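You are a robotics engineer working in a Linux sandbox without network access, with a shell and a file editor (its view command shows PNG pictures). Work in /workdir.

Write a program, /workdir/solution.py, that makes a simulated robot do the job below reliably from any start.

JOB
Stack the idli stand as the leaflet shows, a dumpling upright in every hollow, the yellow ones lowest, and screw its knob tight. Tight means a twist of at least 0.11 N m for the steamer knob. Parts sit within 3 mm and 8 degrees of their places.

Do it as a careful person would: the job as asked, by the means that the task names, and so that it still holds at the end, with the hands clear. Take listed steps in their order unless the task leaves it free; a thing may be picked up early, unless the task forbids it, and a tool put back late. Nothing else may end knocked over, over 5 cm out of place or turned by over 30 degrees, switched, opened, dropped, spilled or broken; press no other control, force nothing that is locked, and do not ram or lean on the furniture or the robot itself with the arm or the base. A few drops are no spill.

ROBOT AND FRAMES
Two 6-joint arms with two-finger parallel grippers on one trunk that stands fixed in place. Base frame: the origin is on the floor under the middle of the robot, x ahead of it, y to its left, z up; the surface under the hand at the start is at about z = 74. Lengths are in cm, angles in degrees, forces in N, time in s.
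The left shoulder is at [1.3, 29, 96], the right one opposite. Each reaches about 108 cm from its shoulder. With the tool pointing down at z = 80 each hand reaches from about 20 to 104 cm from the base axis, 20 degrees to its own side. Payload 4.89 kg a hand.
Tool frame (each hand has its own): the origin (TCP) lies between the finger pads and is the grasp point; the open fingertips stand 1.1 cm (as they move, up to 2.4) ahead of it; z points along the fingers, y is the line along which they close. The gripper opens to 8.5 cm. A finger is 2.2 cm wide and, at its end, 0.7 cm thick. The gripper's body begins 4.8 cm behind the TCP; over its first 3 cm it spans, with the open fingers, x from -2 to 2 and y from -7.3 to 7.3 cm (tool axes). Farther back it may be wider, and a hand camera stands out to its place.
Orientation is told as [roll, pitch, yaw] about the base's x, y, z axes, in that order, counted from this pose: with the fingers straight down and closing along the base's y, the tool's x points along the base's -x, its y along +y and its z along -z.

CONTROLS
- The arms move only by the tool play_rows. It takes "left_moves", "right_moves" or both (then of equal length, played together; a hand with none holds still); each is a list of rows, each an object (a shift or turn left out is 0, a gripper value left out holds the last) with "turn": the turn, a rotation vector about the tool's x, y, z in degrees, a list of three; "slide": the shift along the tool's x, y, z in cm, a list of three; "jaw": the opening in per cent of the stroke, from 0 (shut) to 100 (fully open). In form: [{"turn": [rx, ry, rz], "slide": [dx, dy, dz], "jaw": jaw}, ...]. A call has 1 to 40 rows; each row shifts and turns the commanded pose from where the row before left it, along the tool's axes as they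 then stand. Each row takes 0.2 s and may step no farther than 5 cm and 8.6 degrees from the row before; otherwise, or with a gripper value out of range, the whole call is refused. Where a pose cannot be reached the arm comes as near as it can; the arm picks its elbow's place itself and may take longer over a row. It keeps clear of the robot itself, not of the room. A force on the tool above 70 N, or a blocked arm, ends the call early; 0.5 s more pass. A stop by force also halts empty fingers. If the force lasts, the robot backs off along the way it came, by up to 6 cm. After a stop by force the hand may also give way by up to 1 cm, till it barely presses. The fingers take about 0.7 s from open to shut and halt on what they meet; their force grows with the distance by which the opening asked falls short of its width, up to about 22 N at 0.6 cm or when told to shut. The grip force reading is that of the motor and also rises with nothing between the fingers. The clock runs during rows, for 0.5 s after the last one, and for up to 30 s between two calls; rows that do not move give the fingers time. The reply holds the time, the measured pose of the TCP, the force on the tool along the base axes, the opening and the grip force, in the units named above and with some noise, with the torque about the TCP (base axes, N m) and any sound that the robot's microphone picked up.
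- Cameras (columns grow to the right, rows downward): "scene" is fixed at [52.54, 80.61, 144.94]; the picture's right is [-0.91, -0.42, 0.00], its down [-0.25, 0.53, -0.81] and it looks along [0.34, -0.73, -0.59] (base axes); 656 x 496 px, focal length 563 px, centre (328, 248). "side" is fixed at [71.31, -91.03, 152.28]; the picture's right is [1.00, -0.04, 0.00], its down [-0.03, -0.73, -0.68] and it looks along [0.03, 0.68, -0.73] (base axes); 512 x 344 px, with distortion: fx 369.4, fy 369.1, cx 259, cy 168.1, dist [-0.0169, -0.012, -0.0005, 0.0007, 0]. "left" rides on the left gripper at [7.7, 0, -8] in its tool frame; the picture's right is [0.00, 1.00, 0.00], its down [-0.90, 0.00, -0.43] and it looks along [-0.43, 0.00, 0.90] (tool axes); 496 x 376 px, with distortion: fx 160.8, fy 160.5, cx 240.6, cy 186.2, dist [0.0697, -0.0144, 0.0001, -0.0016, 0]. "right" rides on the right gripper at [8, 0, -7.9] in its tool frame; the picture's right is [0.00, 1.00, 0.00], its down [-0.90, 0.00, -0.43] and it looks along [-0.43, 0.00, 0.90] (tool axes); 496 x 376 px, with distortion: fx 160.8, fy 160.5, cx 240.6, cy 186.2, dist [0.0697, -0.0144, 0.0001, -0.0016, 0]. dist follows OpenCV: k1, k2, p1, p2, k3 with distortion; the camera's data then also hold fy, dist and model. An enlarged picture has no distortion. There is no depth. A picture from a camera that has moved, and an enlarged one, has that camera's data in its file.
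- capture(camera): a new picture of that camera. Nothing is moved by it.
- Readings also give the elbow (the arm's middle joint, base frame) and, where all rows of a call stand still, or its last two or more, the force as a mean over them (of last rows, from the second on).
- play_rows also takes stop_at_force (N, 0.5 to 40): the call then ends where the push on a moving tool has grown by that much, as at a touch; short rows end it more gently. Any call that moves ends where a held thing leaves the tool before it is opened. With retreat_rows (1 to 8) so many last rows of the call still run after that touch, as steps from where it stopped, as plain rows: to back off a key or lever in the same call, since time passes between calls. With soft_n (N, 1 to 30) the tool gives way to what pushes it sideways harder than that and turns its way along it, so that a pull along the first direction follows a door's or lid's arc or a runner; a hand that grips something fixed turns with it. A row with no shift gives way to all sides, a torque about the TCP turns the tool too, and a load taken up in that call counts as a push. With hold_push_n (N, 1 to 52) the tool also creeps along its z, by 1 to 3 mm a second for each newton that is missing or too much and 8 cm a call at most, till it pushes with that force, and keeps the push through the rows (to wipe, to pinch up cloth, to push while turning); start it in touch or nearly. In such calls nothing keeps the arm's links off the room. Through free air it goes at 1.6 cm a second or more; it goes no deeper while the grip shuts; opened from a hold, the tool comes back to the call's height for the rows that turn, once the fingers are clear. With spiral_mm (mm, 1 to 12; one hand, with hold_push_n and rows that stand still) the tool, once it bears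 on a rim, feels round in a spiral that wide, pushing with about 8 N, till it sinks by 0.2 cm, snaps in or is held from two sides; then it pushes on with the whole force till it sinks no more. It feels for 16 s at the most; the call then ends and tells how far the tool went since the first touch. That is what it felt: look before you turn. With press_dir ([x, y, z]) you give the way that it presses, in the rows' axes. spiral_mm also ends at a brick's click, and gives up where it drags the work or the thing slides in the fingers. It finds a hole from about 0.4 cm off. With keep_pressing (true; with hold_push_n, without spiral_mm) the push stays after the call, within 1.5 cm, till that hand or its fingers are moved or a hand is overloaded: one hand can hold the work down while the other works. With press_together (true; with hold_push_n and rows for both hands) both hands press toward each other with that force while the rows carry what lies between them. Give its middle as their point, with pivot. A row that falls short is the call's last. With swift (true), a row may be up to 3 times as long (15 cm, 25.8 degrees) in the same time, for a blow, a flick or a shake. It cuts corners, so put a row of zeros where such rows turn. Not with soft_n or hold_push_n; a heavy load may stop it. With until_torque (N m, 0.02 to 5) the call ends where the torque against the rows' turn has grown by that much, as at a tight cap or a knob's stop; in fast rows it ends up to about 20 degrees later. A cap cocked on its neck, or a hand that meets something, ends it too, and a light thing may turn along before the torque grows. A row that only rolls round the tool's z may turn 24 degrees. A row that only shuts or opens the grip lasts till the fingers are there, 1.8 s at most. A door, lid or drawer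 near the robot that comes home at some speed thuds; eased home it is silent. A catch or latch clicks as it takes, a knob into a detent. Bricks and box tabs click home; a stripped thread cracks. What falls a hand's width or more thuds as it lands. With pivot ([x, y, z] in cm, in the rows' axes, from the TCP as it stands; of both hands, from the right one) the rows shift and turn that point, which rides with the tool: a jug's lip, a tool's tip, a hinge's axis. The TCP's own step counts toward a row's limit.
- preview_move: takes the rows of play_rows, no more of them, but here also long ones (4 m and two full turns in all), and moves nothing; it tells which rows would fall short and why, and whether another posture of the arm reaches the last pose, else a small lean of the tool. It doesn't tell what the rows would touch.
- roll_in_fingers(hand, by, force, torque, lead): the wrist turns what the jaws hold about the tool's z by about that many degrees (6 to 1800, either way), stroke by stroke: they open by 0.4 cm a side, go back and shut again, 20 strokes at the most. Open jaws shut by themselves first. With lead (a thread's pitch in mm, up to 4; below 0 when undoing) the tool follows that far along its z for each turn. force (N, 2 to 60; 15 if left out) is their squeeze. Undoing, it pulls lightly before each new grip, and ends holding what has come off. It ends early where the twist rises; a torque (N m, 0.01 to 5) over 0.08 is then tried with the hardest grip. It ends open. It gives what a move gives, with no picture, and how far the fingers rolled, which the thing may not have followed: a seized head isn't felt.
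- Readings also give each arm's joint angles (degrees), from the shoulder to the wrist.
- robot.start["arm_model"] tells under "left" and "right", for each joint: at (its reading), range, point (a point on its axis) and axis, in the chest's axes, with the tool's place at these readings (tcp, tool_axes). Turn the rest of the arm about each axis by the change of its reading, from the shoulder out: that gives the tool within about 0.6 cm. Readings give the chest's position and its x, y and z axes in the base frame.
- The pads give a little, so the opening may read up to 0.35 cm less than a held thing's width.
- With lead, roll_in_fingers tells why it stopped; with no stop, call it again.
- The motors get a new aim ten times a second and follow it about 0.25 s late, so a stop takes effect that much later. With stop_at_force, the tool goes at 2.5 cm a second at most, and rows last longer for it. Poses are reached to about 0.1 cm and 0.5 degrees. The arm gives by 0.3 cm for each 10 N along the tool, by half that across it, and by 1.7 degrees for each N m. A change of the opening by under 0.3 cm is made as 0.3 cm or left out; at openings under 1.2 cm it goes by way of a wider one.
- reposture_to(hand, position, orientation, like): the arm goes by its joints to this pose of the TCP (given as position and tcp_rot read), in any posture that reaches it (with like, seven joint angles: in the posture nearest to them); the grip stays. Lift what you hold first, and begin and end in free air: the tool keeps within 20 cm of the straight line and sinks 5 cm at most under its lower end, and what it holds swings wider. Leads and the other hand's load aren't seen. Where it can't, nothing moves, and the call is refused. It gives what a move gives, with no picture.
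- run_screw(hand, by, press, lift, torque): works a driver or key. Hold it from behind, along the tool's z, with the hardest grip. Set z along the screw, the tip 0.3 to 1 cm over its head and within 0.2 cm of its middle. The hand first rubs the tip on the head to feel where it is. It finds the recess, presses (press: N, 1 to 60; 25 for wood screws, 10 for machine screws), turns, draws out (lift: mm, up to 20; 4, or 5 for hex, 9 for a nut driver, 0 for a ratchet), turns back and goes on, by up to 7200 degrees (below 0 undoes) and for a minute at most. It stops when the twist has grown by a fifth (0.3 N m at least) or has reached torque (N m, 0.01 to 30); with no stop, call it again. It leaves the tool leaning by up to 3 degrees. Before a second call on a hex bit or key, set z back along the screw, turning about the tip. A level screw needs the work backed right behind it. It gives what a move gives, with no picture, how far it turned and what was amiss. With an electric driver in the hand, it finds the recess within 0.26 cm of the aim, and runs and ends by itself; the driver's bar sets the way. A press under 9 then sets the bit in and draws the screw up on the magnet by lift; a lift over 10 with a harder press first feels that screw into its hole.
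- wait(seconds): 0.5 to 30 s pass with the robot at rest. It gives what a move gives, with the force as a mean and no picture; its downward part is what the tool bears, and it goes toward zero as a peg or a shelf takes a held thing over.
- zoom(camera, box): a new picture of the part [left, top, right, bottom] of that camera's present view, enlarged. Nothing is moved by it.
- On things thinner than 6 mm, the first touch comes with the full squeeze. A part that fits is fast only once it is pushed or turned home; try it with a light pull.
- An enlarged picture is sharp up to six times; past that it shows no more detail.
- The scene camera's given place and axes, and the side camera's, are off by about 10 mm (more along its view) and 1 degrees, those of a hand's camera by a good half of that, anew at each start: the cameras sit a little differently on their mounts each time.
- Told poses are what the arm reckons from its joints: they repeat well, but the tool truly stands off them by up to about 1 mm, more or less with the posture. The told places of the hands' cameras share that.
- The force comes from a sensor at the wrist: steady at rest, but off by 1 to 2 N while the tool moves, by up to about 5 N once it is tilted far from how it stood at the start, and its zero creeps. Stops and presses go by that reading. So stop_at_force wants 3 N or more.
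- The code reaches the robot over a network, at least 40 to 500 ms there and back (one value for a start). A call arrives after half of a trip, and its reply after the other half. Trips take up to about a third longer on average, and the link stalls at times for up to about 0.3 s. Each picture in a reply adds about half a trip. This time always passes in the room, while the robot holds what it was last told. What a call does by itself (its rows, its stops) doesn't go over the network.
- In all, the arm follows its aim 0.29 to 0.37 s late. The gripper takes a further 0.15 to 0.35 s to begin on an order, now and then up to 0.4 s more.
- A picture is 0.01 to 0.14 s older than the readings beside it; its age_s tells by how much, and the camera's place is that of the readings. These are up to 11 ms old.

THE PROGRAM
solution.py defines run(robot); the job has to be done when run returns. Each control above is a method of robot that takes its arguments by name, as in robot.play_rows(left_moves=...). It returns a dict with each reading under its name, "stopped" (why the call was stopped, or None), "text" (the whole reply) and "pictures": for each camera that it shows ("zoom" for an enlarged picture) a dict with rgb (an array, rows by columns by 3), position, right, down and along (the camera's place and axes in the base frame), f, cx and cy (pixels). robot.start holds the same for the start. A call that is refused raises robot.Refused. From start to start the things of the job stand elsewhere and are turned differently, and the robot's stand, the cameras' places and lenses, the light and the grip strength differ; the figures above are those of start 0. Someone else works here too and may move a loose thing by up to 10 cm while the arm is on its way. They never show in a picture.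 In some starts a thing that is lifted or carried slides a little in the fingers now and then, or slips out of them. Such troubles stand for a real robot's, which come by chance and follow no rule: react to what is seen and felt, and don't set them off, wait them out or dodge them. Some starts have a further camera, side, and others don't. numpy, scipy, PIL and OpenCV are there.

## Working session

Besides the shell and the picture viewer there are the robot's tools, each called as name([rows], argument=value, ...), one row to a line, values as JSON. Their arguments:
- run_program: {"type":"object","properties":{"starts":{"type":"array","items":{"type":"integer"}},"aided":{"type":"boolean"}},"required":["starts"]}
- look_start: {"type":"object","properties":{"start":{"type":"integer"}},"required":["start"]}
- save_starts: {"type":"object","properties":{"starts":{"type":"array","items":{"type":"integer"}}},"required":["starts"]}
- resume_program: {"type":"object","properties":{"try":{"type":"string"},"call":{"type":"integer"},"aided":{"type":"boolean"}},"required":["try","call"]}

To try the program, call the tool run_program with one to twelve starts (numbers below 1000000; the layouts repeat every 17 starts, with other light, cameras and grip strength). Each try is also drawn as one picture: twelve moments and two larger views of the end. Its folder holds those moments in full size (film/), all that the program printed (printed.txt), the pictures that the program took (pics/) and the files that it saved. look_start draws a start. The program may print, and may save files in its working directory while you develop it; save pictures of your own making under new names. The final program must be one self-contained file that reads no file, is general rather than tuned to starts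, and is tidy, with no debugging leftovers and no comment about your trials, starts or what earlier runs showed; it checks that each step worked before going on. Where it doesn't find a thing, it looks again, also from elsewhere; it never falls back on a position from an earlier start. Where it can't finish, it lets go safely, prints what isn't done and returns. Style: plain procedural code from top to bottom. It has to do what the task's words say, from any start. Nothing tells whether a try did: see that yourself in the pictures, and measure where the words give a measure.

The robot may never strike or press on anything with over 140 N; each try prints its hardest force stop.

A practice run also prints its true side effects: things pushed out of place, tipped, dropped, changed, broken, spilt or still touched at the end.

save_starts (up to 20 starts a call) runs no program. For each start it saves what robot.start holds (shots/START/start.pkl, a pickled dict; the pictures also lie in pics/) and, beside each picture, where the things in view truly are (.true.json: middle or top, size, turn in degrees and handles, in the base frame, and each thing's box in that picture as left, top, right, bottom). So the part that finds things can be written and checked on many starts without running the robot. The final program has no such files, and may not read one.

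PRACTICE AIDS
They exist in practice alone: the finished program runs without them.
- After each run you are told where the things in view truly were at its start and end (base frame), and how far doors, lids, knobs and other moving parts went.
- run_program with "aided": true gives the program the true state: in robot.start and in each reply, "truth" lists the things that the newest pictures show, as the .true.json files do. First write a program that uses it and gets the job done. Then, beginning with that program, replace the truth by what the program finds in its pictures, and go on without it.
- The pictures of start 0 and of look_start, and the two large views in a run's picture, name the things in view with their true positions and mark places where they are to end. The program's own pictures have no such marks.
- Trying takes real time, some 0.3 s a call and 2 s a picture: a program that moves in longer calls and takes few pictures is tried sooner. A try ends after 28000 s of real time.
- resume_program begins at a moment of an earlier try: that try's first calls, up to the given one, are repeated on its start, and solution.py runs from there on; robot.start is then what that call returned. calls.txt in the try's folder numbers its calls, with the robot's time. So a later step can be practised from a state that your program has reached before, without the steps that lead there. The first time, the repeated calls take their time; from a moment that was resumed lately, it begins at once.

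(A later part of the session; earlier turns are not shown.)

```bash
cd /workdir; cat src/40_plates.py src/50_survey.py
```

```text
# ---------------------------------------------------------------- plates, and the cameras' true mounts

def disc(radius):
    return cv2.getStructuringElement(cv2.MORPH_ELLIPSE, (2 * int(radius) + 1,) * 2)


def flatten(view, pose, radius, cell):
    """The picture as it lies on a pose's x-y plane, where it is valid, and the cells' places in that plane."""
    ticks = np.arange(-radius, radius + cell / 2, cell)
    grid = np.stack(np.meshgrid(ticks, ticks, [0.0]), -1)[:, :, 0]
    pixels = project(view, apply(pose, grid))
    return sample(view["rgb"], pixels), usable(view, pixels), grid


def usable(view, pixels):
    inside = ((pixels > 1) & (pixels < np.array(view["free"].shape[::-1]) - 2)).all(-1)
    return inside & (sample(view["free"], pixels) > 0)


def dark_spots(view, pose, radius):
    """Small dark spots on a bright plane, as places in that plane."""
    rgb, valid, grid = flatten(view, pose, radius, 0.05)
    light = cv2.GaussianBlur(rgb[..., 1], (0, 0), 1.0)
    around = cv2.morphologyEx(light, cv2.MORPH_CLOSE, disc(7))
    depth = (around - light) / (around + 10)
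    count, labels, stats, _ = cv2.connectedComponentsWithStats(((depth > 0.25) & valid).astype(np.uint8))
    sizes = stats[:, 2:4]
    good = [i for i in range(1, count) if 3 <= sizes[i].min() and sizes[i].max() <= min(12, 1.7 * sizes[i].min())]
    middles = np.array(ndimage.center_of_mass(depth - 0.2, labels, good)).reshape(-1, 2)
    return grid[0, 0] + 0.05 * np.column_stack([middles[:, ::-1], np.zeros(len(middles))])


def match_holes(view, guess, reach, turns=range(0, 90, 2)):
    """Pairs a plate's steam holes with dark spots: the plate's pose in the guessed plane, the holes, their pixels."""
    spots = dark_spots(view, guess, PLATE_RADIUS + reach)
    best, pose = 0.0, np.eye(4)
    for turn in turns:
        shifts = (spots[:, None] - apply(frame(turn=turn * UP), STEAM_HOLES)).reshape(-1, 3)
        shifts = shifts[np.linalg.norm(shifts, axis=1) < reach]
        votes = np.exp(-((shifts[:, None] - shifts) ** 2).sum(-1) / 0.3 ** 2).sum(1)
        if len(votes) and votes.max() > best:
            best, pose = votes.max(), frame(shifts[votes.argmax()], turn * UP)
    if best < 3:
        return None
    apart = np.linalg.norm(apply(pose, STEAM_HOLES)[:, None] - spots, axis=2)
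    found = apart.min(1) < 0.5
    if found.sum() < 7:
        return None
    return guess @ pose, STEAM_HOLES[found], project(view, apply(guess, spots[apart.argmin(1)][found]))


def misses(view, points, pixels):
    """By how many cm points miss the lines of sight through their pixels."""
    depth = apply(np.linalg.inv(view["camera"]), points)[:, 2:]
    return ((project(view, points) - pixels) * depth / view["f"]).ravel()


def plate_pose(view, guess, reach, level=True, turns=range(0, 90, 2)):
    """The pose of a plate's deck from its steam holes, or None."""
    for _ in range(2):
        match = match_holes(view, guess, reach, turns)
        if match is None:
            return None
        pose, holes, pixels = match
        stiff = np.array([0, 0, 0.01, 1, 1, 0]) if level else np.full(6, 0.001)
        fit = least_squares(lambda q: np.append(misses(view, apply(pose @ frame(q[:3], q[3:]), holes), pixels), stiff * q),
                            np.zeros(6), loss="cauchy", f_scale=0.04)
        guess, reach, turns = pose @ frame(fit.x[:3], fit.x[3:]), 0.5, [0]
    return guess if (np.abs(fit.fun[:-6]).reshape(-1, 2).max(1) < 0.08).sum() >= 7 else None


def pair_views(views, error, place):
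    """Each picture of one plate with the holes that it shows, and that plate's rough pose."""
    pairs, plate = [], None
    for view in views:
        match = match_holes(dict(view, camera=view["told"] @ error), frame(place), 3.0)
        if match is not None:
            plate = match[0] if plate is None else plate
            quarter = 90 * round(bearing((np.linalg.inv(plate) @ match[0])[:3, 0]) / 90)
            pairs.append((view, apply(frame(turn=quarter * UP), match[1]), match[2]))
    return pairs, plate


def fit_mount(views, place):
    """The error of a camera's mount, and the pose of a plate, from several pictures of that plate. Or None."""
    error = max((frame(along * UP) for along in (0.0, -1.5, 1.5)),
                key=lambda tried: sum(len(holes) for _, holes, _ in pair_views(views, tried, place)[0]))
    for _ in range(2):
        pairs, plate = pair_views(views, error, place)
        if len(pairs) < 4:
            return None

        def errors(q):
            return np.concatenate([0.01 * q[:6]] + [
                misses(dict(view, camera=view["told"] @ frame(q[:3], q[3:6])),
                       apply(plate @ frame(q[6:9], q[9] * UP), holes), pixels) for view, holes, pixels in pairs])

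        fit = least_squares(errors, np.zeros(10), loss="soft_l1", f_scale=0.04)
        error, plate = frame(fit.x[:3], fit.x[3:6]), plate @ frame(fit.x[6:9], fit.x[9] * UP)
        place = plate[:3, 3]
    return (error, plate) if np.percentile(np.abs(fit.fun), 90) < 0.12 else None


def white_of(colours):
    """The colour cast of the pale ones among some pixels."""
    colours = np.reshape(colours, (-1, 3)).astype(float)
    low, high = colours.min(1), colours.max(1)
    pale = colours[(low > 80) & (high < 245) & (high < 1.4 * low)]
    return np.median(pale / pale[:, 1:2], axis=0) if len(pale) > 100 else np.ones(3)


def calibrate(hand, place):
    """Finds how a hand's camera truly sits, and its colour cast, from pictures of a plate all round. True if it did."""
    way = bearing(place - S["shoulder"][hand]) + (9 if hand == "left" else -9)
    views = []
    for turn, pitch in ((140, 45), (70, 10), (0, -15), (0, 10), (-70, 10), (-140, 45)):
        along = (tool_pose(place, 0, pitch + 8, way + turn) @ mount_of(hand))[:3, 2]
        eye = place - along * max(34, (TRAVEL_HEIGHT + 11) / -along[2])
        views.append(go_and_see(hand, place, eye, PLATE_RADIUS + 1.5, pitches=[pitch], yaws=[way + turn]))
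    views = [view for view in views if view is not None]
    found = fit_mount(views, place)
    if found is None:
        return False
    S["mount_error"][hand], plate = found
    S["white"][hand] *= white_of([flatten(corrected(view), plate, 5.5, 0.25)[0] for view in views])
    S.setdefault("decks", []).append(plate[2, 3])
    return True


def deck_edges():
    """Points on the edges of a plate's hollows and steam holes, and the ways across those edges."""
    circles = [(HOLLOW_OFFSET * heading(a), HOLLOW_RADIUS, 6) for a in range(45, 360, 90)] + [(h, 0.18, 60) for h in STEAM_HOLES]
    ways = [(middle, radius, heading(a)) for middle, radius, step in circles for a in range(0, 360, step)]
    return np.array([middle + radius * way for middle, radius, way in ways]), np.array([way for _, _, way in ways])


def edge_strength(view, slopes, pose, points, ways):
    """How clearly a picture has an edge across each way at points of a pose, from -1 to 1; and the pixels."""
    pixels = project(view, apply(pose, points))
    along = unit(project(view, apply(pose, points + 0.02 * np.cross(UP, ways))) - pixels)
    slope = sample(slopes, pixels.reshape(len(pixels), -1, 2)).reshape(pixels.shape)
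    across, beside = along[..., 0] * slope[..., 1] - along[..., 1] * slope[..., 0], (along * slope).sum(-1)
    valid = usable(view, pixels.reshape(len(pixels), -1, 2)).reshape(pixels.shape[:-1])
    return valid * (across ** 2 - beside ** 2) / (across ** 2 + beside ** 2 + 0.12 ** 2), pixels, along


def track_plate(view, guesses, stiff=0.0):
    """The pose of a plate's deck from the edges on it, starting at the best of some guesses, and a score up to 1."""
    points, ways = deck_edges()
    light = np.sqrt(view["rgb"][..., 1] + 5)
    coarse, fine = (np.dstack(np.gradient(cv2.GaussianBlur(light, (0, 0), blur))[::-1]) for blur in (2.0, 0.9))
    scores = [edge_strength(view, 2 * coarse, guess, points[:240], ways[:240])[0].mean() for guess in guesses]
    results = []
    for index in np.argsort(scores)[::-1][:3]:
        pose = guesses[index]
        for reach, count in ((0.45, 240), (0.25, 240), (0.12, None), (0.06, None)):
            offsets = np.linspace(-reach, reach, 25)[:, None]
            strength, pixels, along = edge_strength(view, fine, pose, points[:count, None] + offsets * ways[:count, None], ways[:count, None])
            best = (np.arange(len(pixels)), (strength - 0.1 * (offsets.T / reach) ** 2).argmax(1))
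            good = strength[best] > 0.25
            if good.sum() < 30:
                break
            pixels, along, chosen = pixels[best][good], along[best][good], points[:count][good]

            def errors(q):
                missed = misses(view, apply(pose @ frame(q[:3], q[3:]), chosen), pixels).reshape(-1, 2)
                return np.concatenate([missed[:, 0] * along[:, 1] - missed[:, 1] * along[:, 0], 0.01 * q, stiff * q[3:5]])

            q = least_squares(errors, np.zeros(6), loss="cauchy", f_scale=reach / 4, max_nfev=15).x
            pose = pose @ frame(q[:3], q[3:])
        strength = edge_strength(view, fine, pose, points[:240], ways[:240])[0]
        results.append((pose, float(strength.sum() / max(150, np.count_nonzero(strength)))))
    return max(results, key=lambda result: result[1])


# ---------------------------------------------------------------- finding the things

def hues(rgb):
    """Masks of the table's red, the board's green, the yellow dough and all that has no colour."""
    smooth = cv2.GaussianBlur(rgb, (0, 0), 0.8) + 2
    red, warm = np.log(smooth[..., 0] / smooth[..., 1]), np.log(smooth[..., 1] / smooth[..., 2])
    return {"red": (red > 0.2) & (warm < 0.55 * red), "green": red < -0.14,
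            "yellow": (warm > 0.5) & (red > -0.05) & (red < 0.42), "grey": (red > -0.12) & (red < 0.15) & (warm < 0.26)}


def chart(views, height):
    """The table at a height, put together from the views that look most steeply down: colours, seen cells, places."""
    grid = np.stack(np.meshgrid(np.arange(40, 130, CELL), np.arange(-90, 75, CELL), [S["table"] + height]), -1)[:, :, 0]
    rgb, nearest = np.zeros(grid.shape, np.float32), np.full(grid.shape[:2], np.inf)
    for view in views:
        pixels = project(view, grid)
        away = np.linalg.norm(grid - view["camera"][:3, 3], axis=-1)
        better = usable(view, pixels) & (away < nearest)
        rgb[better], nearest[better] = sample(view["rgb"], pixels)[better], away[better]
    return rgb, np.isfinite(nearest), grid


def charted(mask, points):
    """What a chart's mask holds at places."""
    cells = (np.asarray(points)[..., 1::-1] - [-90, 40]) / CELL
    return ndimage.map_coordinates(mask.astype(np.uint8), np.moveaxis(cells, -1, 0), order=0) > 0


def hull_of(mask):
    """The convex hull of a mask's broad parts."""
    broad = cv2.morphologyEx(mask.astype(np.uint8), cv2.MORPH_OPEN, disc(2.5 / CELL))
    hull = np.zeros_like(broad)
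    if broad.any():
        cv2.fillConvexPoly(hull, cv2.convexHull(cv2.findNonZero(broad)), 1)
    return hull > 0


def filled(mask, largest):
    """A mask with its holes filled, up to so many cells in size."""
    labels, _ = ndimage.label(~mask)
    return mask | (np.bincount(labels.ravel()) <= largest)[labels]


def discs_in(mask, cell, smallest):
    """The largest discs that fit into a mask without much overlap, as (row, column, radius)."""
    room = cv2.distanceTransform(np.pad(mask, 1).astype(np.uint8), cv2.DIST_L2, 0)[1:-1, 1:-1] * cell
    peaks = np.argwhere((room >= smallest) & (room == cv2.dilate(room, disc(0.6 * smallest / cell))))
    discs = []
    for row, column in sorted(peaks, key=lambda peak: -room[tuple(peak)]):
        if all(np.hypot(row - r, column - c) * cell > radius + 0.3 * room[row, column] for r, c, radius in discs):
            discs.append((row, column, room[row, column]))
    return discs


def find_furniture(views):
    """Notes how far the table reaches and where the leaflet stands."""
    rgb, seen, grid = chart(views, 0.0)
    hue = hues(rgb)
    S["top"] = hull_of(hue["red"] & seen)
    rest = filled(hue["grey"] & seen, 12 / CELL ** 2) & S["top"]
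    for thing in large_things(views):
        rest &= np.linalg.norm(grid[..., :2] - thing["at"][:2], axis=-1) > outline_of(thing)[0][2] + 1.2
    labels, count = ndimage.label(cv2.morphologyEx(rest.astype(np.uint8), cv2.MORPH_OPEN, disc(2.5 / CELL)))
    if count:
        card = grid[labels == 1 + np.bincount(labels.ravel())[1:].argmax()]
        edge = card[card[:, 0] < card[:, 0].min() + 5]
        S["leaflet"] = (edge[:, 0].min(), edge[:, 1].min(), edge[:, 1].max())


def large_things(views):
    """The plates and the foot that views show whole."""
    rgb, seen, grid = chart(views, 1.2)
    steel = filled(hues(rgb)["grey"] & seen, 12 / CELL ** 2)
    things = []
    for row, column, radius in discs_in(steel, CELL, 5.5):
        place = grid[row, column]
        ring = place + (radius + 1.3) * np.array([heading(a) for a in range(0, 360, 5)])
        bare = charted(hues(rgb)["red"] | hues(rgb)["green"], ring).mean()
        if bare > 0.45 and charted(seen, ring).mean() > 0.9 and radius < 10.5:
            things.append({"kind": "plate" if radius > 7.8 else "foot", "at": place})
    return things


def small_things(view):
    """The dumplings, spacers and knob that a view shows whole."""
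    middle = onto_plane(view, np.array(view["free"].shape[::-1]) / 2, at_height((0, 0), 1.7))
    rgb, valid, grid = flatten(view, frame(middle), 34, 0.1)
    grid, hue, eye = grid + middle, hues(rgb), view["camera"][:3, 3]
    behind = eye + (grid - eye) * (eye[2] - S["table"]) / (eye[2] - middle[2])
    light = cv2.GaussianBlur(rgb[..., 1], (0, 0), 0.8)
    if not (hue["red"] & valid).any():
        return []
    light /= np.median(rgb[hue["red"] & valid][:, 0])
    grey = filled(hue["grey"] & valid, 120) & charted(S["top"], behind)
    things = []
    for colour, mask in (("yellow", filled(hue["yellow"] & valid, 120)), ("grey", grey)):
        for row, column, radius in discs_in(mask, 0.1, 0.55 if colour == "grey" else 1.1):
            if radius > 2.3 or not 30 < min(row, column) <= max(row, column) < len(grid) - 31:
                continue
            near = np.s_[row - 30:row + 31, column - 30:column + 31]
            out = np.linalg.norm(grid[near] - grid[row, column], axis=-1)
            ring = (out > radius + 0.5) & (out < radius + 1.0)
            if not valid[near][out < radius + 1.0].all() or mask[near][ring].mean() > 0.35:
                continue
            shade = np.median(light[near][out < 0.9 * radius])
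            bore = light[near][out < 0.45].min() / np.median(light[near][(out > 0.5) & (out < 0.85)])
            kind = ("round" if colour == "yellow" else "spacer" if radius < 1.4 and bore < 0.5
                    else "knob" if shade < 1.05 and 0.9 < radius < 1.6 else "pointed" if radius > 1.3 else "stray")
            if not behind_stand(eye, grid[row, column], 0.5):
                things.append({"kind": kind, "at": grid[row, column]})
    return things


def behind_stand(eye, point, margin):
    """Whether the stand, as it is stacked by now, comes within a margin of the line of sight to a point."""
    if "foot" not in S:
        return False
    line = np.linspace(point, eye, 80)
    out, height = np.hypot(*(line - S["foot"]["at"])[:, :2].T) - margin, line[:, 2] - S["table"]
    plates = S["tiers"][-1]["deck"] + RIM_HEIGHT if S["tiers"] else 0.0
    return bool((((out < SPACER_RADIUS) & (height < ROD_HEIGHT + 2)) | ((out < PLATE_RADIUS) & (height < plates))).any())


def note_board(views):
    rgb, seen, grid = chart(views, BOARD_HEIGHT)
    S["green"] = np.where(seen, hues(rgb)["green"] & S["top"], S.get("green", False))
    cells = grid[hull_of(cv2.morphologyEx(S["green"].astype(np.uint8), cv2.MORPH_CLOSE, disc(2 / CELL)))]
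    if len(cells):
        middle, size, turn = cv2.minAreaRect(cells[:, :2].astype(np.float32))
        S["board"] = (frame(at_height(middle, BOARD_HEIGHT), turn * UP), np.array(size) / 2 + 0.9)


def note_things(found, gone):
    """Takes found things into the list. Listed things that were not found again are dropped where gone says so."""
    kept = []
    for thing in found:
        twins = [old for old in S["things"] if old["kind"] == thing["kind"] and span(old["at"], thing["at"]) < 2.6]
        if not twins:
            S["things"].append(thing)
        twin = min(twins, key=lambda old: span(old["at"], thing["at"]), default=thing)
        if not any(twin is other for other in kept):
            twin["at"] = thing["at"]
            kept.append(twin)
    S["things"] = [old for old in S["things"]
                   if old["kind"] == "foot" or any(old is other for other in kept) or not gone(old)]


def loose_plates(views):
    return [thing for thing in large_things(views)
            if thing["kind"] == "plate" and not (S["tiers"] and span(thing["at"], S["foot"]["at"]) < 8)]


def survey_views(shift=(0, 0)):
    """Pictures of the whole table, from above everything that stands on it."""
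    views = []
    for hand, spots in (("left", ((70, 14), (70, 40), (98, 40), (98, 14))),
                        ("right", ((70, -12), (70, -36), (70, -60), (98, -60), (98, -36), (98, -12)))):
        for x, y in np.add(spots, shift):
            eye = at_height((x - (20 if x < 84 else 8), y), LEAFLET_HEIGHT + 14)
            views.append(go_and_see(hand, at_height((x, y), 2), eye, 19, pitches=(0, 20, 40)))
    return [view for view in views if view is not None]


def take_stock(views):
    """Lists the things anew from pictures of the whole table."""
    find_furniture(views)
    note_board(views)
    found = [(span(view["camera"][:3, 3], thing["at"]), thing) for view in views for thing in small_things(view)]
    note_things(loose_plates(views) + [thing for _, thing in sorted(found, key=lambda pair: pair[0])], lambda old: True)


def scan(hand, place, radius=16):
    """Looks at the table round a place from above, and brings the list of things up to date there."""
    place = at_height(place, 1.7)
    lean = heading(bearing(place - S["foot"]["at"])) * (10 if S["tiers"] and span(place, S["foot"]["at"]) < 16 else 0)
    view = go_and_see(hand, place, at_height(place + lean - [4, 0, 0], 2.2 * radius + 2), radius, pitches=(20, 0, 40))
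    if view is None:
        raise Failed("the %s hand cannot look at %s" % (hand, np.round(place)))
    note_board([view])
    note_things(loose_plates([view]) + small_things(view),
                lambda old: span(old["at"], place) < (radius - 12 if old["kind"] == "plate" else radius - 4))
    return view


def get_bearings():
    """Surveys the table, calibrates both hand cameras on a plate and lists the things."""
    done = set()
    for shift in ((0, 0), (-5, 8), (4, -8)):
        views = survey_views(shift)
        for hand in set(HANDS) - done:
            S["white"][hand] = white_of(np.vstack([view["raw"] for view in views if view["hand"] == hand]))
        views = [corrected(view) for view in views]
        find_furniture(views)
        plates = sorted(loose_plates(views), key=lambda plate: np.linalg.norm(plate["at"][:2]))
        for hand in HANDS:
            if hand not in done and plates and calibrate(hand, at_height(plates[0]["at"], DECK_HEIGHT)):
                done.add(hand)
        views = [corrected(view) for view in views]
        feet = [thing for thing in large_things(views) if thing["kind"] == "foot"]
        if len(done) == 2 and feet:
            S["table"] = np.mean(S["decks"]) - DECK_HEIGHT
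            S["foot"] = feet[0]
            S["things"] = [S["foot"]]
            take_stock(views)
            return
    raise Failed("the foot or the plates were not found")
```

```bash
cd /workdir; cat src/60_shapes.py src/70_handling.py
```

```text
# ---------------------------------------------------------------- measuring the small things

def facing(view, point):
    """A pose at a point whose x-y plane faces the camera."""
    along = unit(point - view["camera"][:3, 3])
    right = unit(np.cross(view["camera"][:3, 1], along))
    pose = frame(point)
    pose[:3, :3] = np.column_stack([right, np.cross(along, right), along])
    return pose


def spokes(view, pose, length):
    """Points on spokes round a pose's middle, their pixels, and how sharply the colour changes along them."""
    points = apply(pose, np.array([heading(a) for a in range(0, 360, 5)])[:, None] * np.arange(0, length, 0.01)[:, None])
    pixels = project(view, points)
    colour = ndimage.gaussian_filter1d(sample(view["rgb"], pixels), 3.0, axis=1)
    return points, pixels, np.gradient(colour, axis=1) / np.sqrt(colour + 10)


def outline(view, point, kind):
    """Lines of sight that graze a dumpling or the knob near a point."""
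    pose, hue = facing(view, point), hues(view["rgb"])
    own, other = (hue["yellow"], hue["grey"]) if kind == "round" else (hue["grey"], hue["yellow"])
    own = filled(own, 400).astype(np.float32)
    for _ in range(2):
        points, pixels, change = spokes(view, pose, 3.4)
        inside, valid = sample(own, pixels) > 0.5, usable(view, pixels)
        clear = valid & ~inside & (sample(other.astype(np.float32), pixels) < 0.5)
        sharp = np.linalg.norm(change - 0.75 * change.mean(-1, keepdims=True), axis=-1)
        edges = [points[i, end - 18 + sharp[i, end - 18:end + 8].argmax()] for i, end in enumerate(inside.argmin(1))
                 if 25 < end < 310 and clear[i, end + 10:end + 30].all() and valid[i, end - 25:end].all()]
        if len(edges) < 12:
            return np.zeros((0, 3))
        if len(edges) > 45:
            pose[:3, 3] = np.mean(edges, axis=0)
    return unit(np.array(edges) - view["camera"][:3, 3])


def depth_in(kind, across, up):
    """How far points lie outside a turned shape; they are given by their distance from its axis and their height."""
    nearest = np.inf
    for profile in PROFILES[kind]:
        corners = np.array(profile)
        normals = unit(np.diff(corners, axis=0)[:, ::-1] * [1, -1])
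        beyond = across[..., None] * normals[:, 0] + up[..., None] * normals[:, 1] - (corners[1:] * normals).sum(1)
        nearest = np.minimum(nearest, beyond.max(-1))
    return nearest


def grazing(kind, middle, axis, eyes, ways):
    """By how much lines of sight miss grazing a shape."""
    closest = eyes - middle - ((eyes - middle) * ways).sum(1, keepdims=True) * ways
    points = closest[:, None] + np.linspace(-1.9, 1.9, 20)[:, None] * ways[:, None]
    up = points @ axis
    return depth_in(kind, np.sqrt(np.maximum((points ** 2).sum(-1) - up ** 2, 0)), up + WAIST[kind]).min(1)


def meeting(eyes, ways):
    """The point nearest to some lines."""
    across = np.eye(3) - ways[:, :, None] * ways[:, None]
    return np.linalg.lstsq(across.sum(0), np.einsum("nij,nj->i", across, eyes), rcond=None)[0]


def fit_shape(kind, views, guesses, axes):
    """Fits a shape to its outlines, starting from each of some axes: the misfit, the axis, and its middle in each view."""
    ways = [outline(view, guess, kind) for view, guess in zip(views, guesses)]
    if min(len(way) for way in ways) < 20:
        return None
    owner = np.concatenate([np.full(len(way), i) for i, way in enumerate(ways)])
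    eyes, ways = np.array([view["camera"][:3, 3] for view in views])[owner], np.vstack(ways)
    planes = np.array([facing(view, guess) for view, guess in zip(views, guesses)])

    def middles(q):
        return planes[:, :3, 3] + np.einsum("nij,nj->ni", planes[:, :3, :2], q[3:].reshape(-1, 2))

    def errors(q):
        return np.append(grazing(kind, middles(q)[owner], unit(q[:3]), eyes, ways), np.linalg.norm(q[:3]) - 1)

    fits, shifts = [], np.zeros(2 * len(views))
    for axis in axes:
        q = np.append(axis, shifts)
        for loss, scale in (("soft_l1", 0.06), ("cauchy", 0.03)):
            fit = least_squares(errors, q, loss=loss, f_scale=scale, max_nfev=10, xtol=1e-4)
            q = fit.x
        shifts = q[3:]
        fits.append((np.sqrt(2 * fit.cost / len(ways)), unit(q[:3]), middles(q)))
    S["dbg"] = fits
    return min(fits, key=lambda fit: fit[0])


def match_edges(view, pose, pattern, reach, cell):
    """Finds a pattern of edges on a pose's x-y plane within reach of its middle: its place, and a score up to 1.

    The pattern is a square of complex numbers, each with the weight and twice the direction of an edge.
    """
    rgb, valid, grid = flatten(view, pose, (len(pattern) // 2 + 1 + np.ceil(reach / cell)) * cell, cell)
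    light = cv2.GaussianBlur(np.sqrt(rgb + 5), (0, 0), 1.2)
    slope = (cv2.Sobel(light, cv2.CV_32F, 1, 0) + 1j * cv2.Sobel(light, cv2.CV_32F, 0, 1)) / 8
    edges = (slope ** 2).mean(-1) / ((np.abs(slope) ** 2).mean(-1) + 0.05 ** 2) * cv2.erode(valid.astype(np.uint8), disc(2))
    score = sum(cv2.filter2D(part(edges).astype(np.float32), -1, part(pattern / np.abs(pattern).sum()).astype(np.float32))
                for part in (np.real, np.imag))
    score[np.linalg.norm(grid, axis=-1) > reach] = -1
    top = np.maximum(score - score.max() + 0.07 * abs(score.max()) + 1e-6, 0)
    top *= np.linalg.norm(grid - grid.reshape(-1, 3)[score.argmax()], axis=-1) < 4 * cell
    return apply(pose, (grid * top[..., None]).sum((0, 1)) / top.sum()), float(score.max())


def rings(view, pose, radii, reach, cell):
    """Finds concentric circles on a pose's x-y plane within reach of its middle: their middle, and a score."""
    ticks = np.arange(-int(max(radii) / cell + 3), int(max(radii) / cell + 3) + 1)
    places = ticks + 1j * ticks[:, None]
    band = sum(np.exp(-(np.abs(places) - radius / cell) ** 2 / 2) / radius for radius in radii)
    return match_edges(view, pose, band * np.exp(2j * np.angle(places)), reach, cell)


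def silhouette(view, shape, middle, axis, reach, cell=0.04, squash=np.eye(3)):
    """Finds the outline of a thing whose axis is known, within reach of a guess: its middle, and a score."""
    plane, half = facing(view, middle), int(3.8 / cell)
    first = unit(np.cross(axis, [0.3, 0.9, 0.1]))
    around = np.array([heading(a)[:2] for a in range(0, 360, 10)]) @ [first, np.cross(axis, first)]
    shade = np.zeros((2 * half + 1,) * 2, np.uint8)
    for profile in PROFILES[shape]:
        points = middle + np.vstack([radius * around + (up - WAIST[shape]) * axis for radius, up in profile]) @ squash
        flat = apply(np.linalg.inv(plane), onto_plane(view, project(view, points), middle, plane[:3, 2]))[:, :2]
        cv2.fillConvexPoly(shade, cv2.convexHull((16 * (flat / cell + half)).astype(np.int32)), 255, cv2.LINE_AA, 4)
    down, right = np.gradient(cv2.GaussianBlur(cv2.erode(shade, np.ones((2, 2))) / 2 + cv2.erode(shade, np.ones((2, 2)), anchor=(0, 0)) / 2, (0, 0), 1.0))
    slope = right + 1j * down
    return match_edges(view, plane, np.abs(slope) * np.exp(2j * np.angle(slope)), reach, cell)


# ---------------------------------------------------------------- picking up and putting down

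def hands_for(place):
    return sorted(HANDS, key=lambda hand: span(S["shoulder"][hand], place) + (8 if hand == "left" else 0))


def room_for(hand, pose, opening, skip, lift=6.0):
    """The clearance at a pose and on the way down to it; below zero if the arm does not reach that far."""
    if not (reachable(hand, pose) and reachable(hand, shifted(pose, lift * UP))):
        return -9.0
    room = clearance(hand, pose, opening, skip)
    if room > 0:
        way = glide(hand, drawn_in(hand, raised(pose)), shifted(pose, lift * UP)) + [shifted(pose, lift / 2 * UP)]
        room = min([room] + [clearance(hand, step, opening, skip) for step in way])
    return room


def best_pose(hand, poses, opening, skip, enough=1.0, least=0.25):
    """Of some poses, one with room round it that stretches the arm and turns the wrist little. Or None."""
    def effort(pose):
        stretch, twist, _, _ = posture(hand, pose)
        return abs(twist - posture(hand, S["aim"][hand])[1]) + 12 * max(0, stretch - 74) + 2 * max(0, abs(twist) - 145)

    best, most = None, least
    for pose in sorted((pose for pose in poses if reachable(hand, pose)), key=effort):
        room = room_for(hand, pose, opening, skip)
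        if room >= enough:
            return pose
        if room > most + 0.1 * (best is not None):
            best, most = pose, room
    return best


def all_round(place, pitch, point):
    return [tool_pose(place, 0, pitch, yaw, point) for yaw in range(0, 360, 10)]


def drop_from_list(thing):
    S["things"] = [other for other in S["things"] if other is not thing]


def listed(*kinds):
    return [thing for thing in S["things"] if thing["kind"] in kinds]


def find(kind, suits=lambda thing: True):
    """A loose thing of a kind, just seen from above, and the hand that saw it. Those nearest the stand come first."""
    for shift in ((0, 0), (-6, 9), (5, -9), None):
        for _ in range(6):
            things = [thing for thing in listed(kind) if suits(thing)]
            if not things:
                break
            thing = min(things, key=lambda thing: span(thing["at"], S["foot"]["at"]) + 200 * thing.get("misses", 0))
            hand = hands_for(thing["at"])[0]
            scan(hand, thing["at"], 22 if kind == "plate" else 16)
            if any(thing is other for other in S["things"]):
                thing["misses"] = thing.get("misses", 0) + 1
                return thing, hand
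        if shift is not None:
            take_stock(survey_views(shift))
    raise Failed("no %s was found" % kind)


def free_spots(hand, margin):
    """Bare places on the table, the handiest for a hand first."""
    spots = np.array([at_height((x, y), 0.5) for x in range(50, 110, 2) for y in range(-70, 60, 2)])
    inner = np.all([charted(S["top"], spots + (margin + 2) * heading(a)) for a in range(0, 360, 45)], axis=0)
    room = np.minimum(gaps(spots), board_gap(spots) + 1.0)
    room = np.minimum(room, np.linalg.norm((spots - S.get("home", S["foot"]["at"]))[:, :2], axis=1) - PLATE_RADIUS - 3)
    reach, way = (np.linalg.norm((spots - place)[:, :2], axis=1) for place in (S["shoulder"][hand], S["aim"][hand][:3, 3]))
    cost = np.abs(reach - 70) + 0.5 * way - 3 * np.minimum(room, margin + 4)
    return [at_height(spots[i], 0) for i in np.argsort(cost) if inner[i] and room[i] > margin]


def lift(hand, height, step=2.5):
    move(hand, [shifted(S["aim"][hand], height * UP)], step)


def touch_free(hand, pose, force=6.0):
    """A short, slow move on which nothing should be touched."""
    if follow(hand, [pose], 1.0, stop_at_force=force):
        raise Failed("the %s hand met something: %s" % (hand, S["reply"]["stopped"]))
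    follow(hand, [pose])


def tilt_of(axis):
    return np.degrees(np.arccos(np.clip(axis[2], -1, 1)))


def depth_below(shape, axis):
    """How far a thing's lowest point lies below its middle."""
    across, up = np.vstack(PROFILES[shape]).T
    return (across * np.hypot(axis[0], axis[1]) - (up - WAIST[shape]) * axis[2]).max()


def side_views(hand, thing, count, rise):
    """Pictures of a thing from different sides, where little else is in the way or behind it."""
    middle, home = thing["at"], bearing(S["shoulder"][hand] - thing["at"])

    def murk(way):
        line = middle + np.linspace(-7, 25, 33)[:, None] * (heading(way) + rise * UP)
        line[:, 2] = np.maximum(line[:, 2], S["table"] + 0.5)
        return max(0, 2.5 - gaps(line, thing).min()) + 2 * (not charted(S["top"], line[:1])[0]) + abs(wrap(way - home)) / 300

    views, taken = [], []
    for steeper, way in itertools.product((0, 0.3, 0.7), sorted(range(0, 360, 15), key=murk)):
        if len(views) < count and all(50 < abs(wrap(way - other)) < 140 for other in taken):
            eye = middle + 29 * unit(heading(way) + (rise + steeper) * UP)
            pose = viewpoint(hand, middle, eye, 3, pitches=(-40, -30, -15, 0, 15), yaws=way + np.arange(160, 201, 20))
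            if pose is not None and span((pose @ mount_of(hand))[:3, 3], eye) < 4:
                travel(hand, pose, opening=STROKE)
                views.append(look(hand, middle, 3.4))
                taken.append(way)
    if not views:
        raise Failed("a thing cannot be seen from the side")
    return views


def top_view(hand, thing):
    out = heading(bearing(thing["at"] - S["foot"]["at"])) * (6 if span(thing["at"], S["foot"]["at"]) < 15 else 0)
    view = go_and_see(hand, thing["at"], at_height(thing["at"] + out, 26), 3.4)
    if view is None:
        raise Failed("a thing cannot be seen from above")
    return view


def spacer_top(view, top, reach):
    """The middle of a standing spacer's top near a guess, and a score up to 1."""
    return rings(view, frame(top), [BORE_RADIUS, SPACER_RADIUS - 0.02], reach, 0.02)


def resting_poses(kind):
    """The shapes that a kind of thing has, each with the ways its axis may point as it rests on a level surface."""
    shapes = SPACER_HEIGHT if kind == "spacer" else [kind]
    return [(shape, np.cos(np.radians(tilt)) * UP + np.sin(np.radians(tilt)) * heading(way))
            for shape in shapes for tilt in RESTING[shape]
            for way in (range(0, 180 if kind == "spacer" else 360, 10) if tilt % 180 else [0])]


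def best_rest(views, guess, poses, bases):
    """Which of some resting poses, on which base, fits a view from above and others best: score, shape, axis, middle."""
    above, choices = views[0], []
    for shape, axis in poses:
        centre = guess + (WAIST[shape] - np.vstack(PROFILES[shape])[:, 1].max() / 2) * axis * [1, 1, 0]
        start = onto_plane(above, project(above, centre), (bases[0] + depth_below(shape, axis)) * UP)
        choices.append((*silhouette(above, shape, start, axis, 1.7, 0.06)[::-1], shape, axis))
    choices.sort(key=lambda choice: -choice[0] - 0.3 * (abs(choice[3][2]) > 0.99))
    fits = []
    for (_, middle, shape, axis), base in itertools.product(choices[:6], bases):
        height = (base + depth_below(shape, axis)) * UP
        middle, score = silhouette(above, shape, onto_plane(above, project(above, middle), height), axis, 0.3)
        middle = onto_plane(above, project(above, middle), height)
        fits.append((np.mean([score] + [silhouette(view, shape, middle, axis, 0.3)[1] for view in views[1:]]), shape, axis, middle))
    trace(above, "rests", guess, sorted([(round(float(f[0]), 2), f[1], round(tilt_of(f[2])), round(f[3][2] - 74, 1)) for f in fits])[::-1][:3])
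    for view in views[1:]: save_quiet(view, "rests", guess)
    return max(fits, key=lambda fit: fit[0])


def dumpling_pose(views, kind, guess):
    """The axis and the middle of a dumpling, from its outlines in a view from above and others."""
    axes = [UP, -UP] + [unit(heading(way) + rise * UP) for way in range(0, 360, 90) for rise in (0.6, -0.6)]
    fit = fit_shape(kind, views, [guess] * len(views), axes)
    for view in views: save_quiet(view, "exam " + kind, guess)
    if fit is None or fit[0] > 0.06:
        raise Failed("a dumpling is not where it was seen")
    _, axis, middles = fit
    eyes = np.array([view["camera"][:3, 3] for view in views])
    middle = meeting(eyes, unit(middles - eyes))
    trace(None, "fit", kind, "%.3f" % fit[0], tilt_of(axis), middle, middle[2] - S["table"] - depth_below(kind, axis), sorted({(round(f[0], 3), round(tilt_of(f[1]))) for f in S["dbg"] if f[1] @ axis < 0.9})[:1])
    if tilt_of(axis) > 8:
        return axis, middle
    base = BOARD_HEIGHT if middle[2] - S["table"] - WAIST[kind] > BOARD_HEIGHT / 2 else 0.0
    return UP, onto_plane(views[0], project(views[0], middles[0]), at_height(middle, base + WAIST[kind]))


def examine(hand, thing):
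    """Notes a small thing's shape, its middle and the way its axis points."""
    kind, views = thing["kind"], [top_view(hand, thing)]
    if kind in DUMPLINGS:
        views += side_views(hand, thing, 2, 0.38 if kind == "round" else 0.6)
        axis, middle = dumpling_pose(views, kind, thing["at"])
        thing.update(shape=kind, axis=axis, at=middle)
        return
    views += side_views(hand, thing, 1, 0.8)
    score, shape, axis, middle = best_rest(views, thing["at"], resting_poses(kind), S["table"] + np.array([0, BOARD_HEIGHT]))
    if score < 0.45:
        raise Failed("a %s is not where it was seen" % kind)
    thing.update(shape=shape, axis=axis, at=middle)


def sight(hand, shape, middle, axis):
    """The middle of a thing that the hand is about to grip, as its camera sees it from there."""
    view = look(hand, middle, 3.4)
    seen, score = silhouette(view, shape, middle, axis, 0.9)
    if abs(unit(seen - view["camera"][:3, 3])[2]) > 0.7:
        seen = onto_plane(view, project(view, seen), middle)
    trace(view, "sight", shape, seen - middle, score)
    if score < 0.35:
        raise Failed("a thing is no longer where it was seen")
    return seen


def squeeze(hand, shape):
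    """Shuts the fingers on a thing; on a dumpling step by step, till they just hold it."""
    for opening in WIDTH[shape] - np.array([0.2, 0.51, 0.82]) if shape in DUMPLINGS else [0.0]:
        set_jaw(hand, opening)
        trace(None, "squeeze", opening, opening_of(hand), reading(hand, "grasp_force"))
        if reading(hand, "grasp_force") >= SOFT_GRIP:
            break


def check_grip(hand):
    held = S["held"][hand]
    least, most = (0.15, 1.0) if held["shape"] == "plate" else np.add(WIDTH[held["shape"]], (-1.2, 0.4))
    if not least < opening_of(hand) < most or reading(hand, "grasp_force") < 1.0:
        raise Failed("the %s hand does not hold its part" % hand)


def take(hand, thing, pose):
    """Picks up an examined thing at a pose of the tool."""
    shape = thing["shape"]
    travel(hand, shifted(pose, 3.5 * UP), opening=WIDTH[shape] + 1.7)
    seen = sight(hand, shape, thing["at"], thing["axis"])
    pose = shifted(pose, seen - thing["at"])
    move(hand, [shifted(pose, 2.5 * UP)])
    touch_free(hand, pose)
    squeeze(hand, shape)
    _, pitch, yaw = angles_of(hand, pose)
    S["held"][hand] = {"shape": shape, "kind": thing["kind"], "point": apply(np.linalg.inv(pose_of(hand)), seen),
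                       "axis": pose[:3, :3].T @ thing["axis"],
                       "pitch": pitch - np.degrees(np.arctan2(thing["axis"] @ heading(yaw), thing["axis"][2]))}
    sideways = unit(np.cross(S["held"][hand]["axis"], (0, 1, 0)))
    S["load"][hand] = S["held"][hand]["point"] + np.array([
        radius * np.array(way) + (up - WAIST[shape]) * S["held"][hand]["axis"]
        for radius, up in np.vstack(PROFILES[shape]) for way in ((0, 1, 0), (0, -1, 0), sideways, -sideways)])
    drop_from_list(thing)
    out = heading(bearing(seen - S["foot"]["at"])) * np.clip(12.5 - span(seen, S["foot"]["at"]), 0, 1.5) * bool(S["tiers"])
    move(hand, [shifted(pose, out + 0.7 * UP), shifted(pose, out + 2.5 * UP)], 1.5)
    check_grip(hand)


def carry(hand, goal, step=2.0):
    """Brings a held thing to a pose, no higher over the things on the way than it has to go."""
    def clear(pose):
        load = apply(pose, S["load"][hand])
        below = min(gaps(load).min(), board_gap(load).min(), load[:, 2].min() - S["table"] - 1.0)
        return min(below, clearance(hand, pose, opening_of(hand))) > 1.0

    start, needs = S["aim"][hand], []
    poses = [start] + glide(hand, start, goal, 2.0)
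    for pose in poses:
        heights = np.arange(min(start[2, 3], goal[2, 3]), S["table"] + TRAVEL_HEIGHT + 1)
        needs.append(next((z for z in heights if clear(drawn_in(hand, shifted(pose, (z - pose[2, 3]) * UP)))), heights[-1]))
    needs[0], needs[-1] = start[2, 3], min(needs[-1], goal[2, 3])
    way = [drawn_in(hand, shifted(pose, (z - pose[2, 3]) * UP)) for pose, z in zip(poses, ndimage.maximum_filter1d(needs, 3))]
    trace(None, "carry", (np.array(needs) - S["table"]).round().astype(int))
    move(hand, way + [goal], step + 0.3)
    check_grip(hand)


def let_go(hand, opening, back):
    """Opens the fingers and draws them back by a shift."""
    set_jaw(hand, opening)
    S["held"].pop(hand, None)
    S["load"][hand] = np.zeros((0, 3))
    move(hand, [shifted(S["aim"][hand], back)], 1.5)


def put_down(hand, spots):
    """Sets a held small thing down on one of some bare places, as upright as the wrist allows."""
    held = S["held"][hand]
    shape, opening = held["shape"], WIDTH[held["shape"]] + 1.2
    for pitch in sorted(np.append(PITCHES, np.clip(held["pitch"], PITCHES[0], PITCHES[-1])), key=lambda p: abs(p - held["pitch"])):
        axis = tool_pose((0, 0, 0), 0, pitch, 0)[:3, :3] @ held["axis"]
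        for spot in spots[:24:3]:
            middle = spot + (depth_below(shape, axis) + 0.15) * UP
            pose = best_pose(hand, all_round(middle, pitch, held["point"]), opening, None, enough=0.5)
            if pose is not None:
                carry(hand, shifted(pose, 2 * UP))
                follow(hand, [pose], 0.5, stop_at_force=3.5)
                let_go(hand, opening, 5 * UP)
                S["things"].append({"kind": held["kind"], "at": at_height(spot, 1.7)})
                trace(look(hand, middle, 4), "put down", pitch, tilt_of(axis), spot)
                return S["things"][-1]
    raise Failed("there is no room to put a thing down")


def any_grip(thing):
    """A hand and a pose to take a thing, from which the wrist can turn it as nearly upright as may be."""
    shape, axis, choices = thing["shape"], thing["axis"], []
    for yaw, pitch in itertools.product(range(0, 360, 10), PITCHES):
        side = abs(axis @ heading(yaw + 90))
        last = pitch - np.degrees(np.arctan2(axis @ heading(yaw), axis[2]))
        if side < 0.2:
            beyond = max(0, last - PITCHES[-1], PITCHES[0] - last)
            point = np.array(GRIP_POINT[shape]) * [0, 0, 1]
            choices.append((beyond + 50 * side + (abs(pitch - 25) + abs(last - 25)) / 20, tool_pose(thing["at"], 0, pitch, yaw, point)))
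    for _, pose in sorted(choices, key=lambda choice: choice[0]):
        for hand in hands_for(thing["at"]):
            if room_for(hand, pose, WIDTH[shape] + 1.7, thing) > 0.4:
                return hand, pose
    raise Failed("there is no room to grip a %s" % thing["kind"])


def rehouse(thing):
    """Moves an examined thing to a bare and handy place, and stands it up as far as one turn of the wrist goes."""
    hand, pose = any_grip(thing)
    take(hand, thing, pose)
    return put_down(hand, free_spots(hand, 5.0) or free_spots(hand, 3.0))


def fetch(kind, shape, pitches, goal, skip):
    """Picks up a thing standing upright, with a hand that can bring it to a goal. Returns that hand."""
    for _ in range(8):
        thing, hand = find(kind, lambda thing: thing.get("shape", shape) == shape)
        examine(hand, thing)
        if thing["shape"] != shape:
            thing["misses"] = 0
            continue
        for hand, pitch in itertools.product(hands_for(thing["at"]), pitches) if tilt_of(thing["axis"]) < 7 else ():
            pose = best_pose(hand, all_round(thing["at"], pitch, GRIP_POINT[shape]), WIDTH[shape] + 1.7, thing)
            ends = all_round(goal + WAIST[shape] * UP, pitch, GRIP_POINT[shape])
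            if pose is not None and best_pose(hand, ends, WIDTH[shape] + 0.7, skip, least=-0.5) is not None:
                take(hand, thing, pose)
                return hand
        rehouse(thing)["misses"] = -1
    raise Failed("no %s %s could be picked up" % (shape, kind))
```

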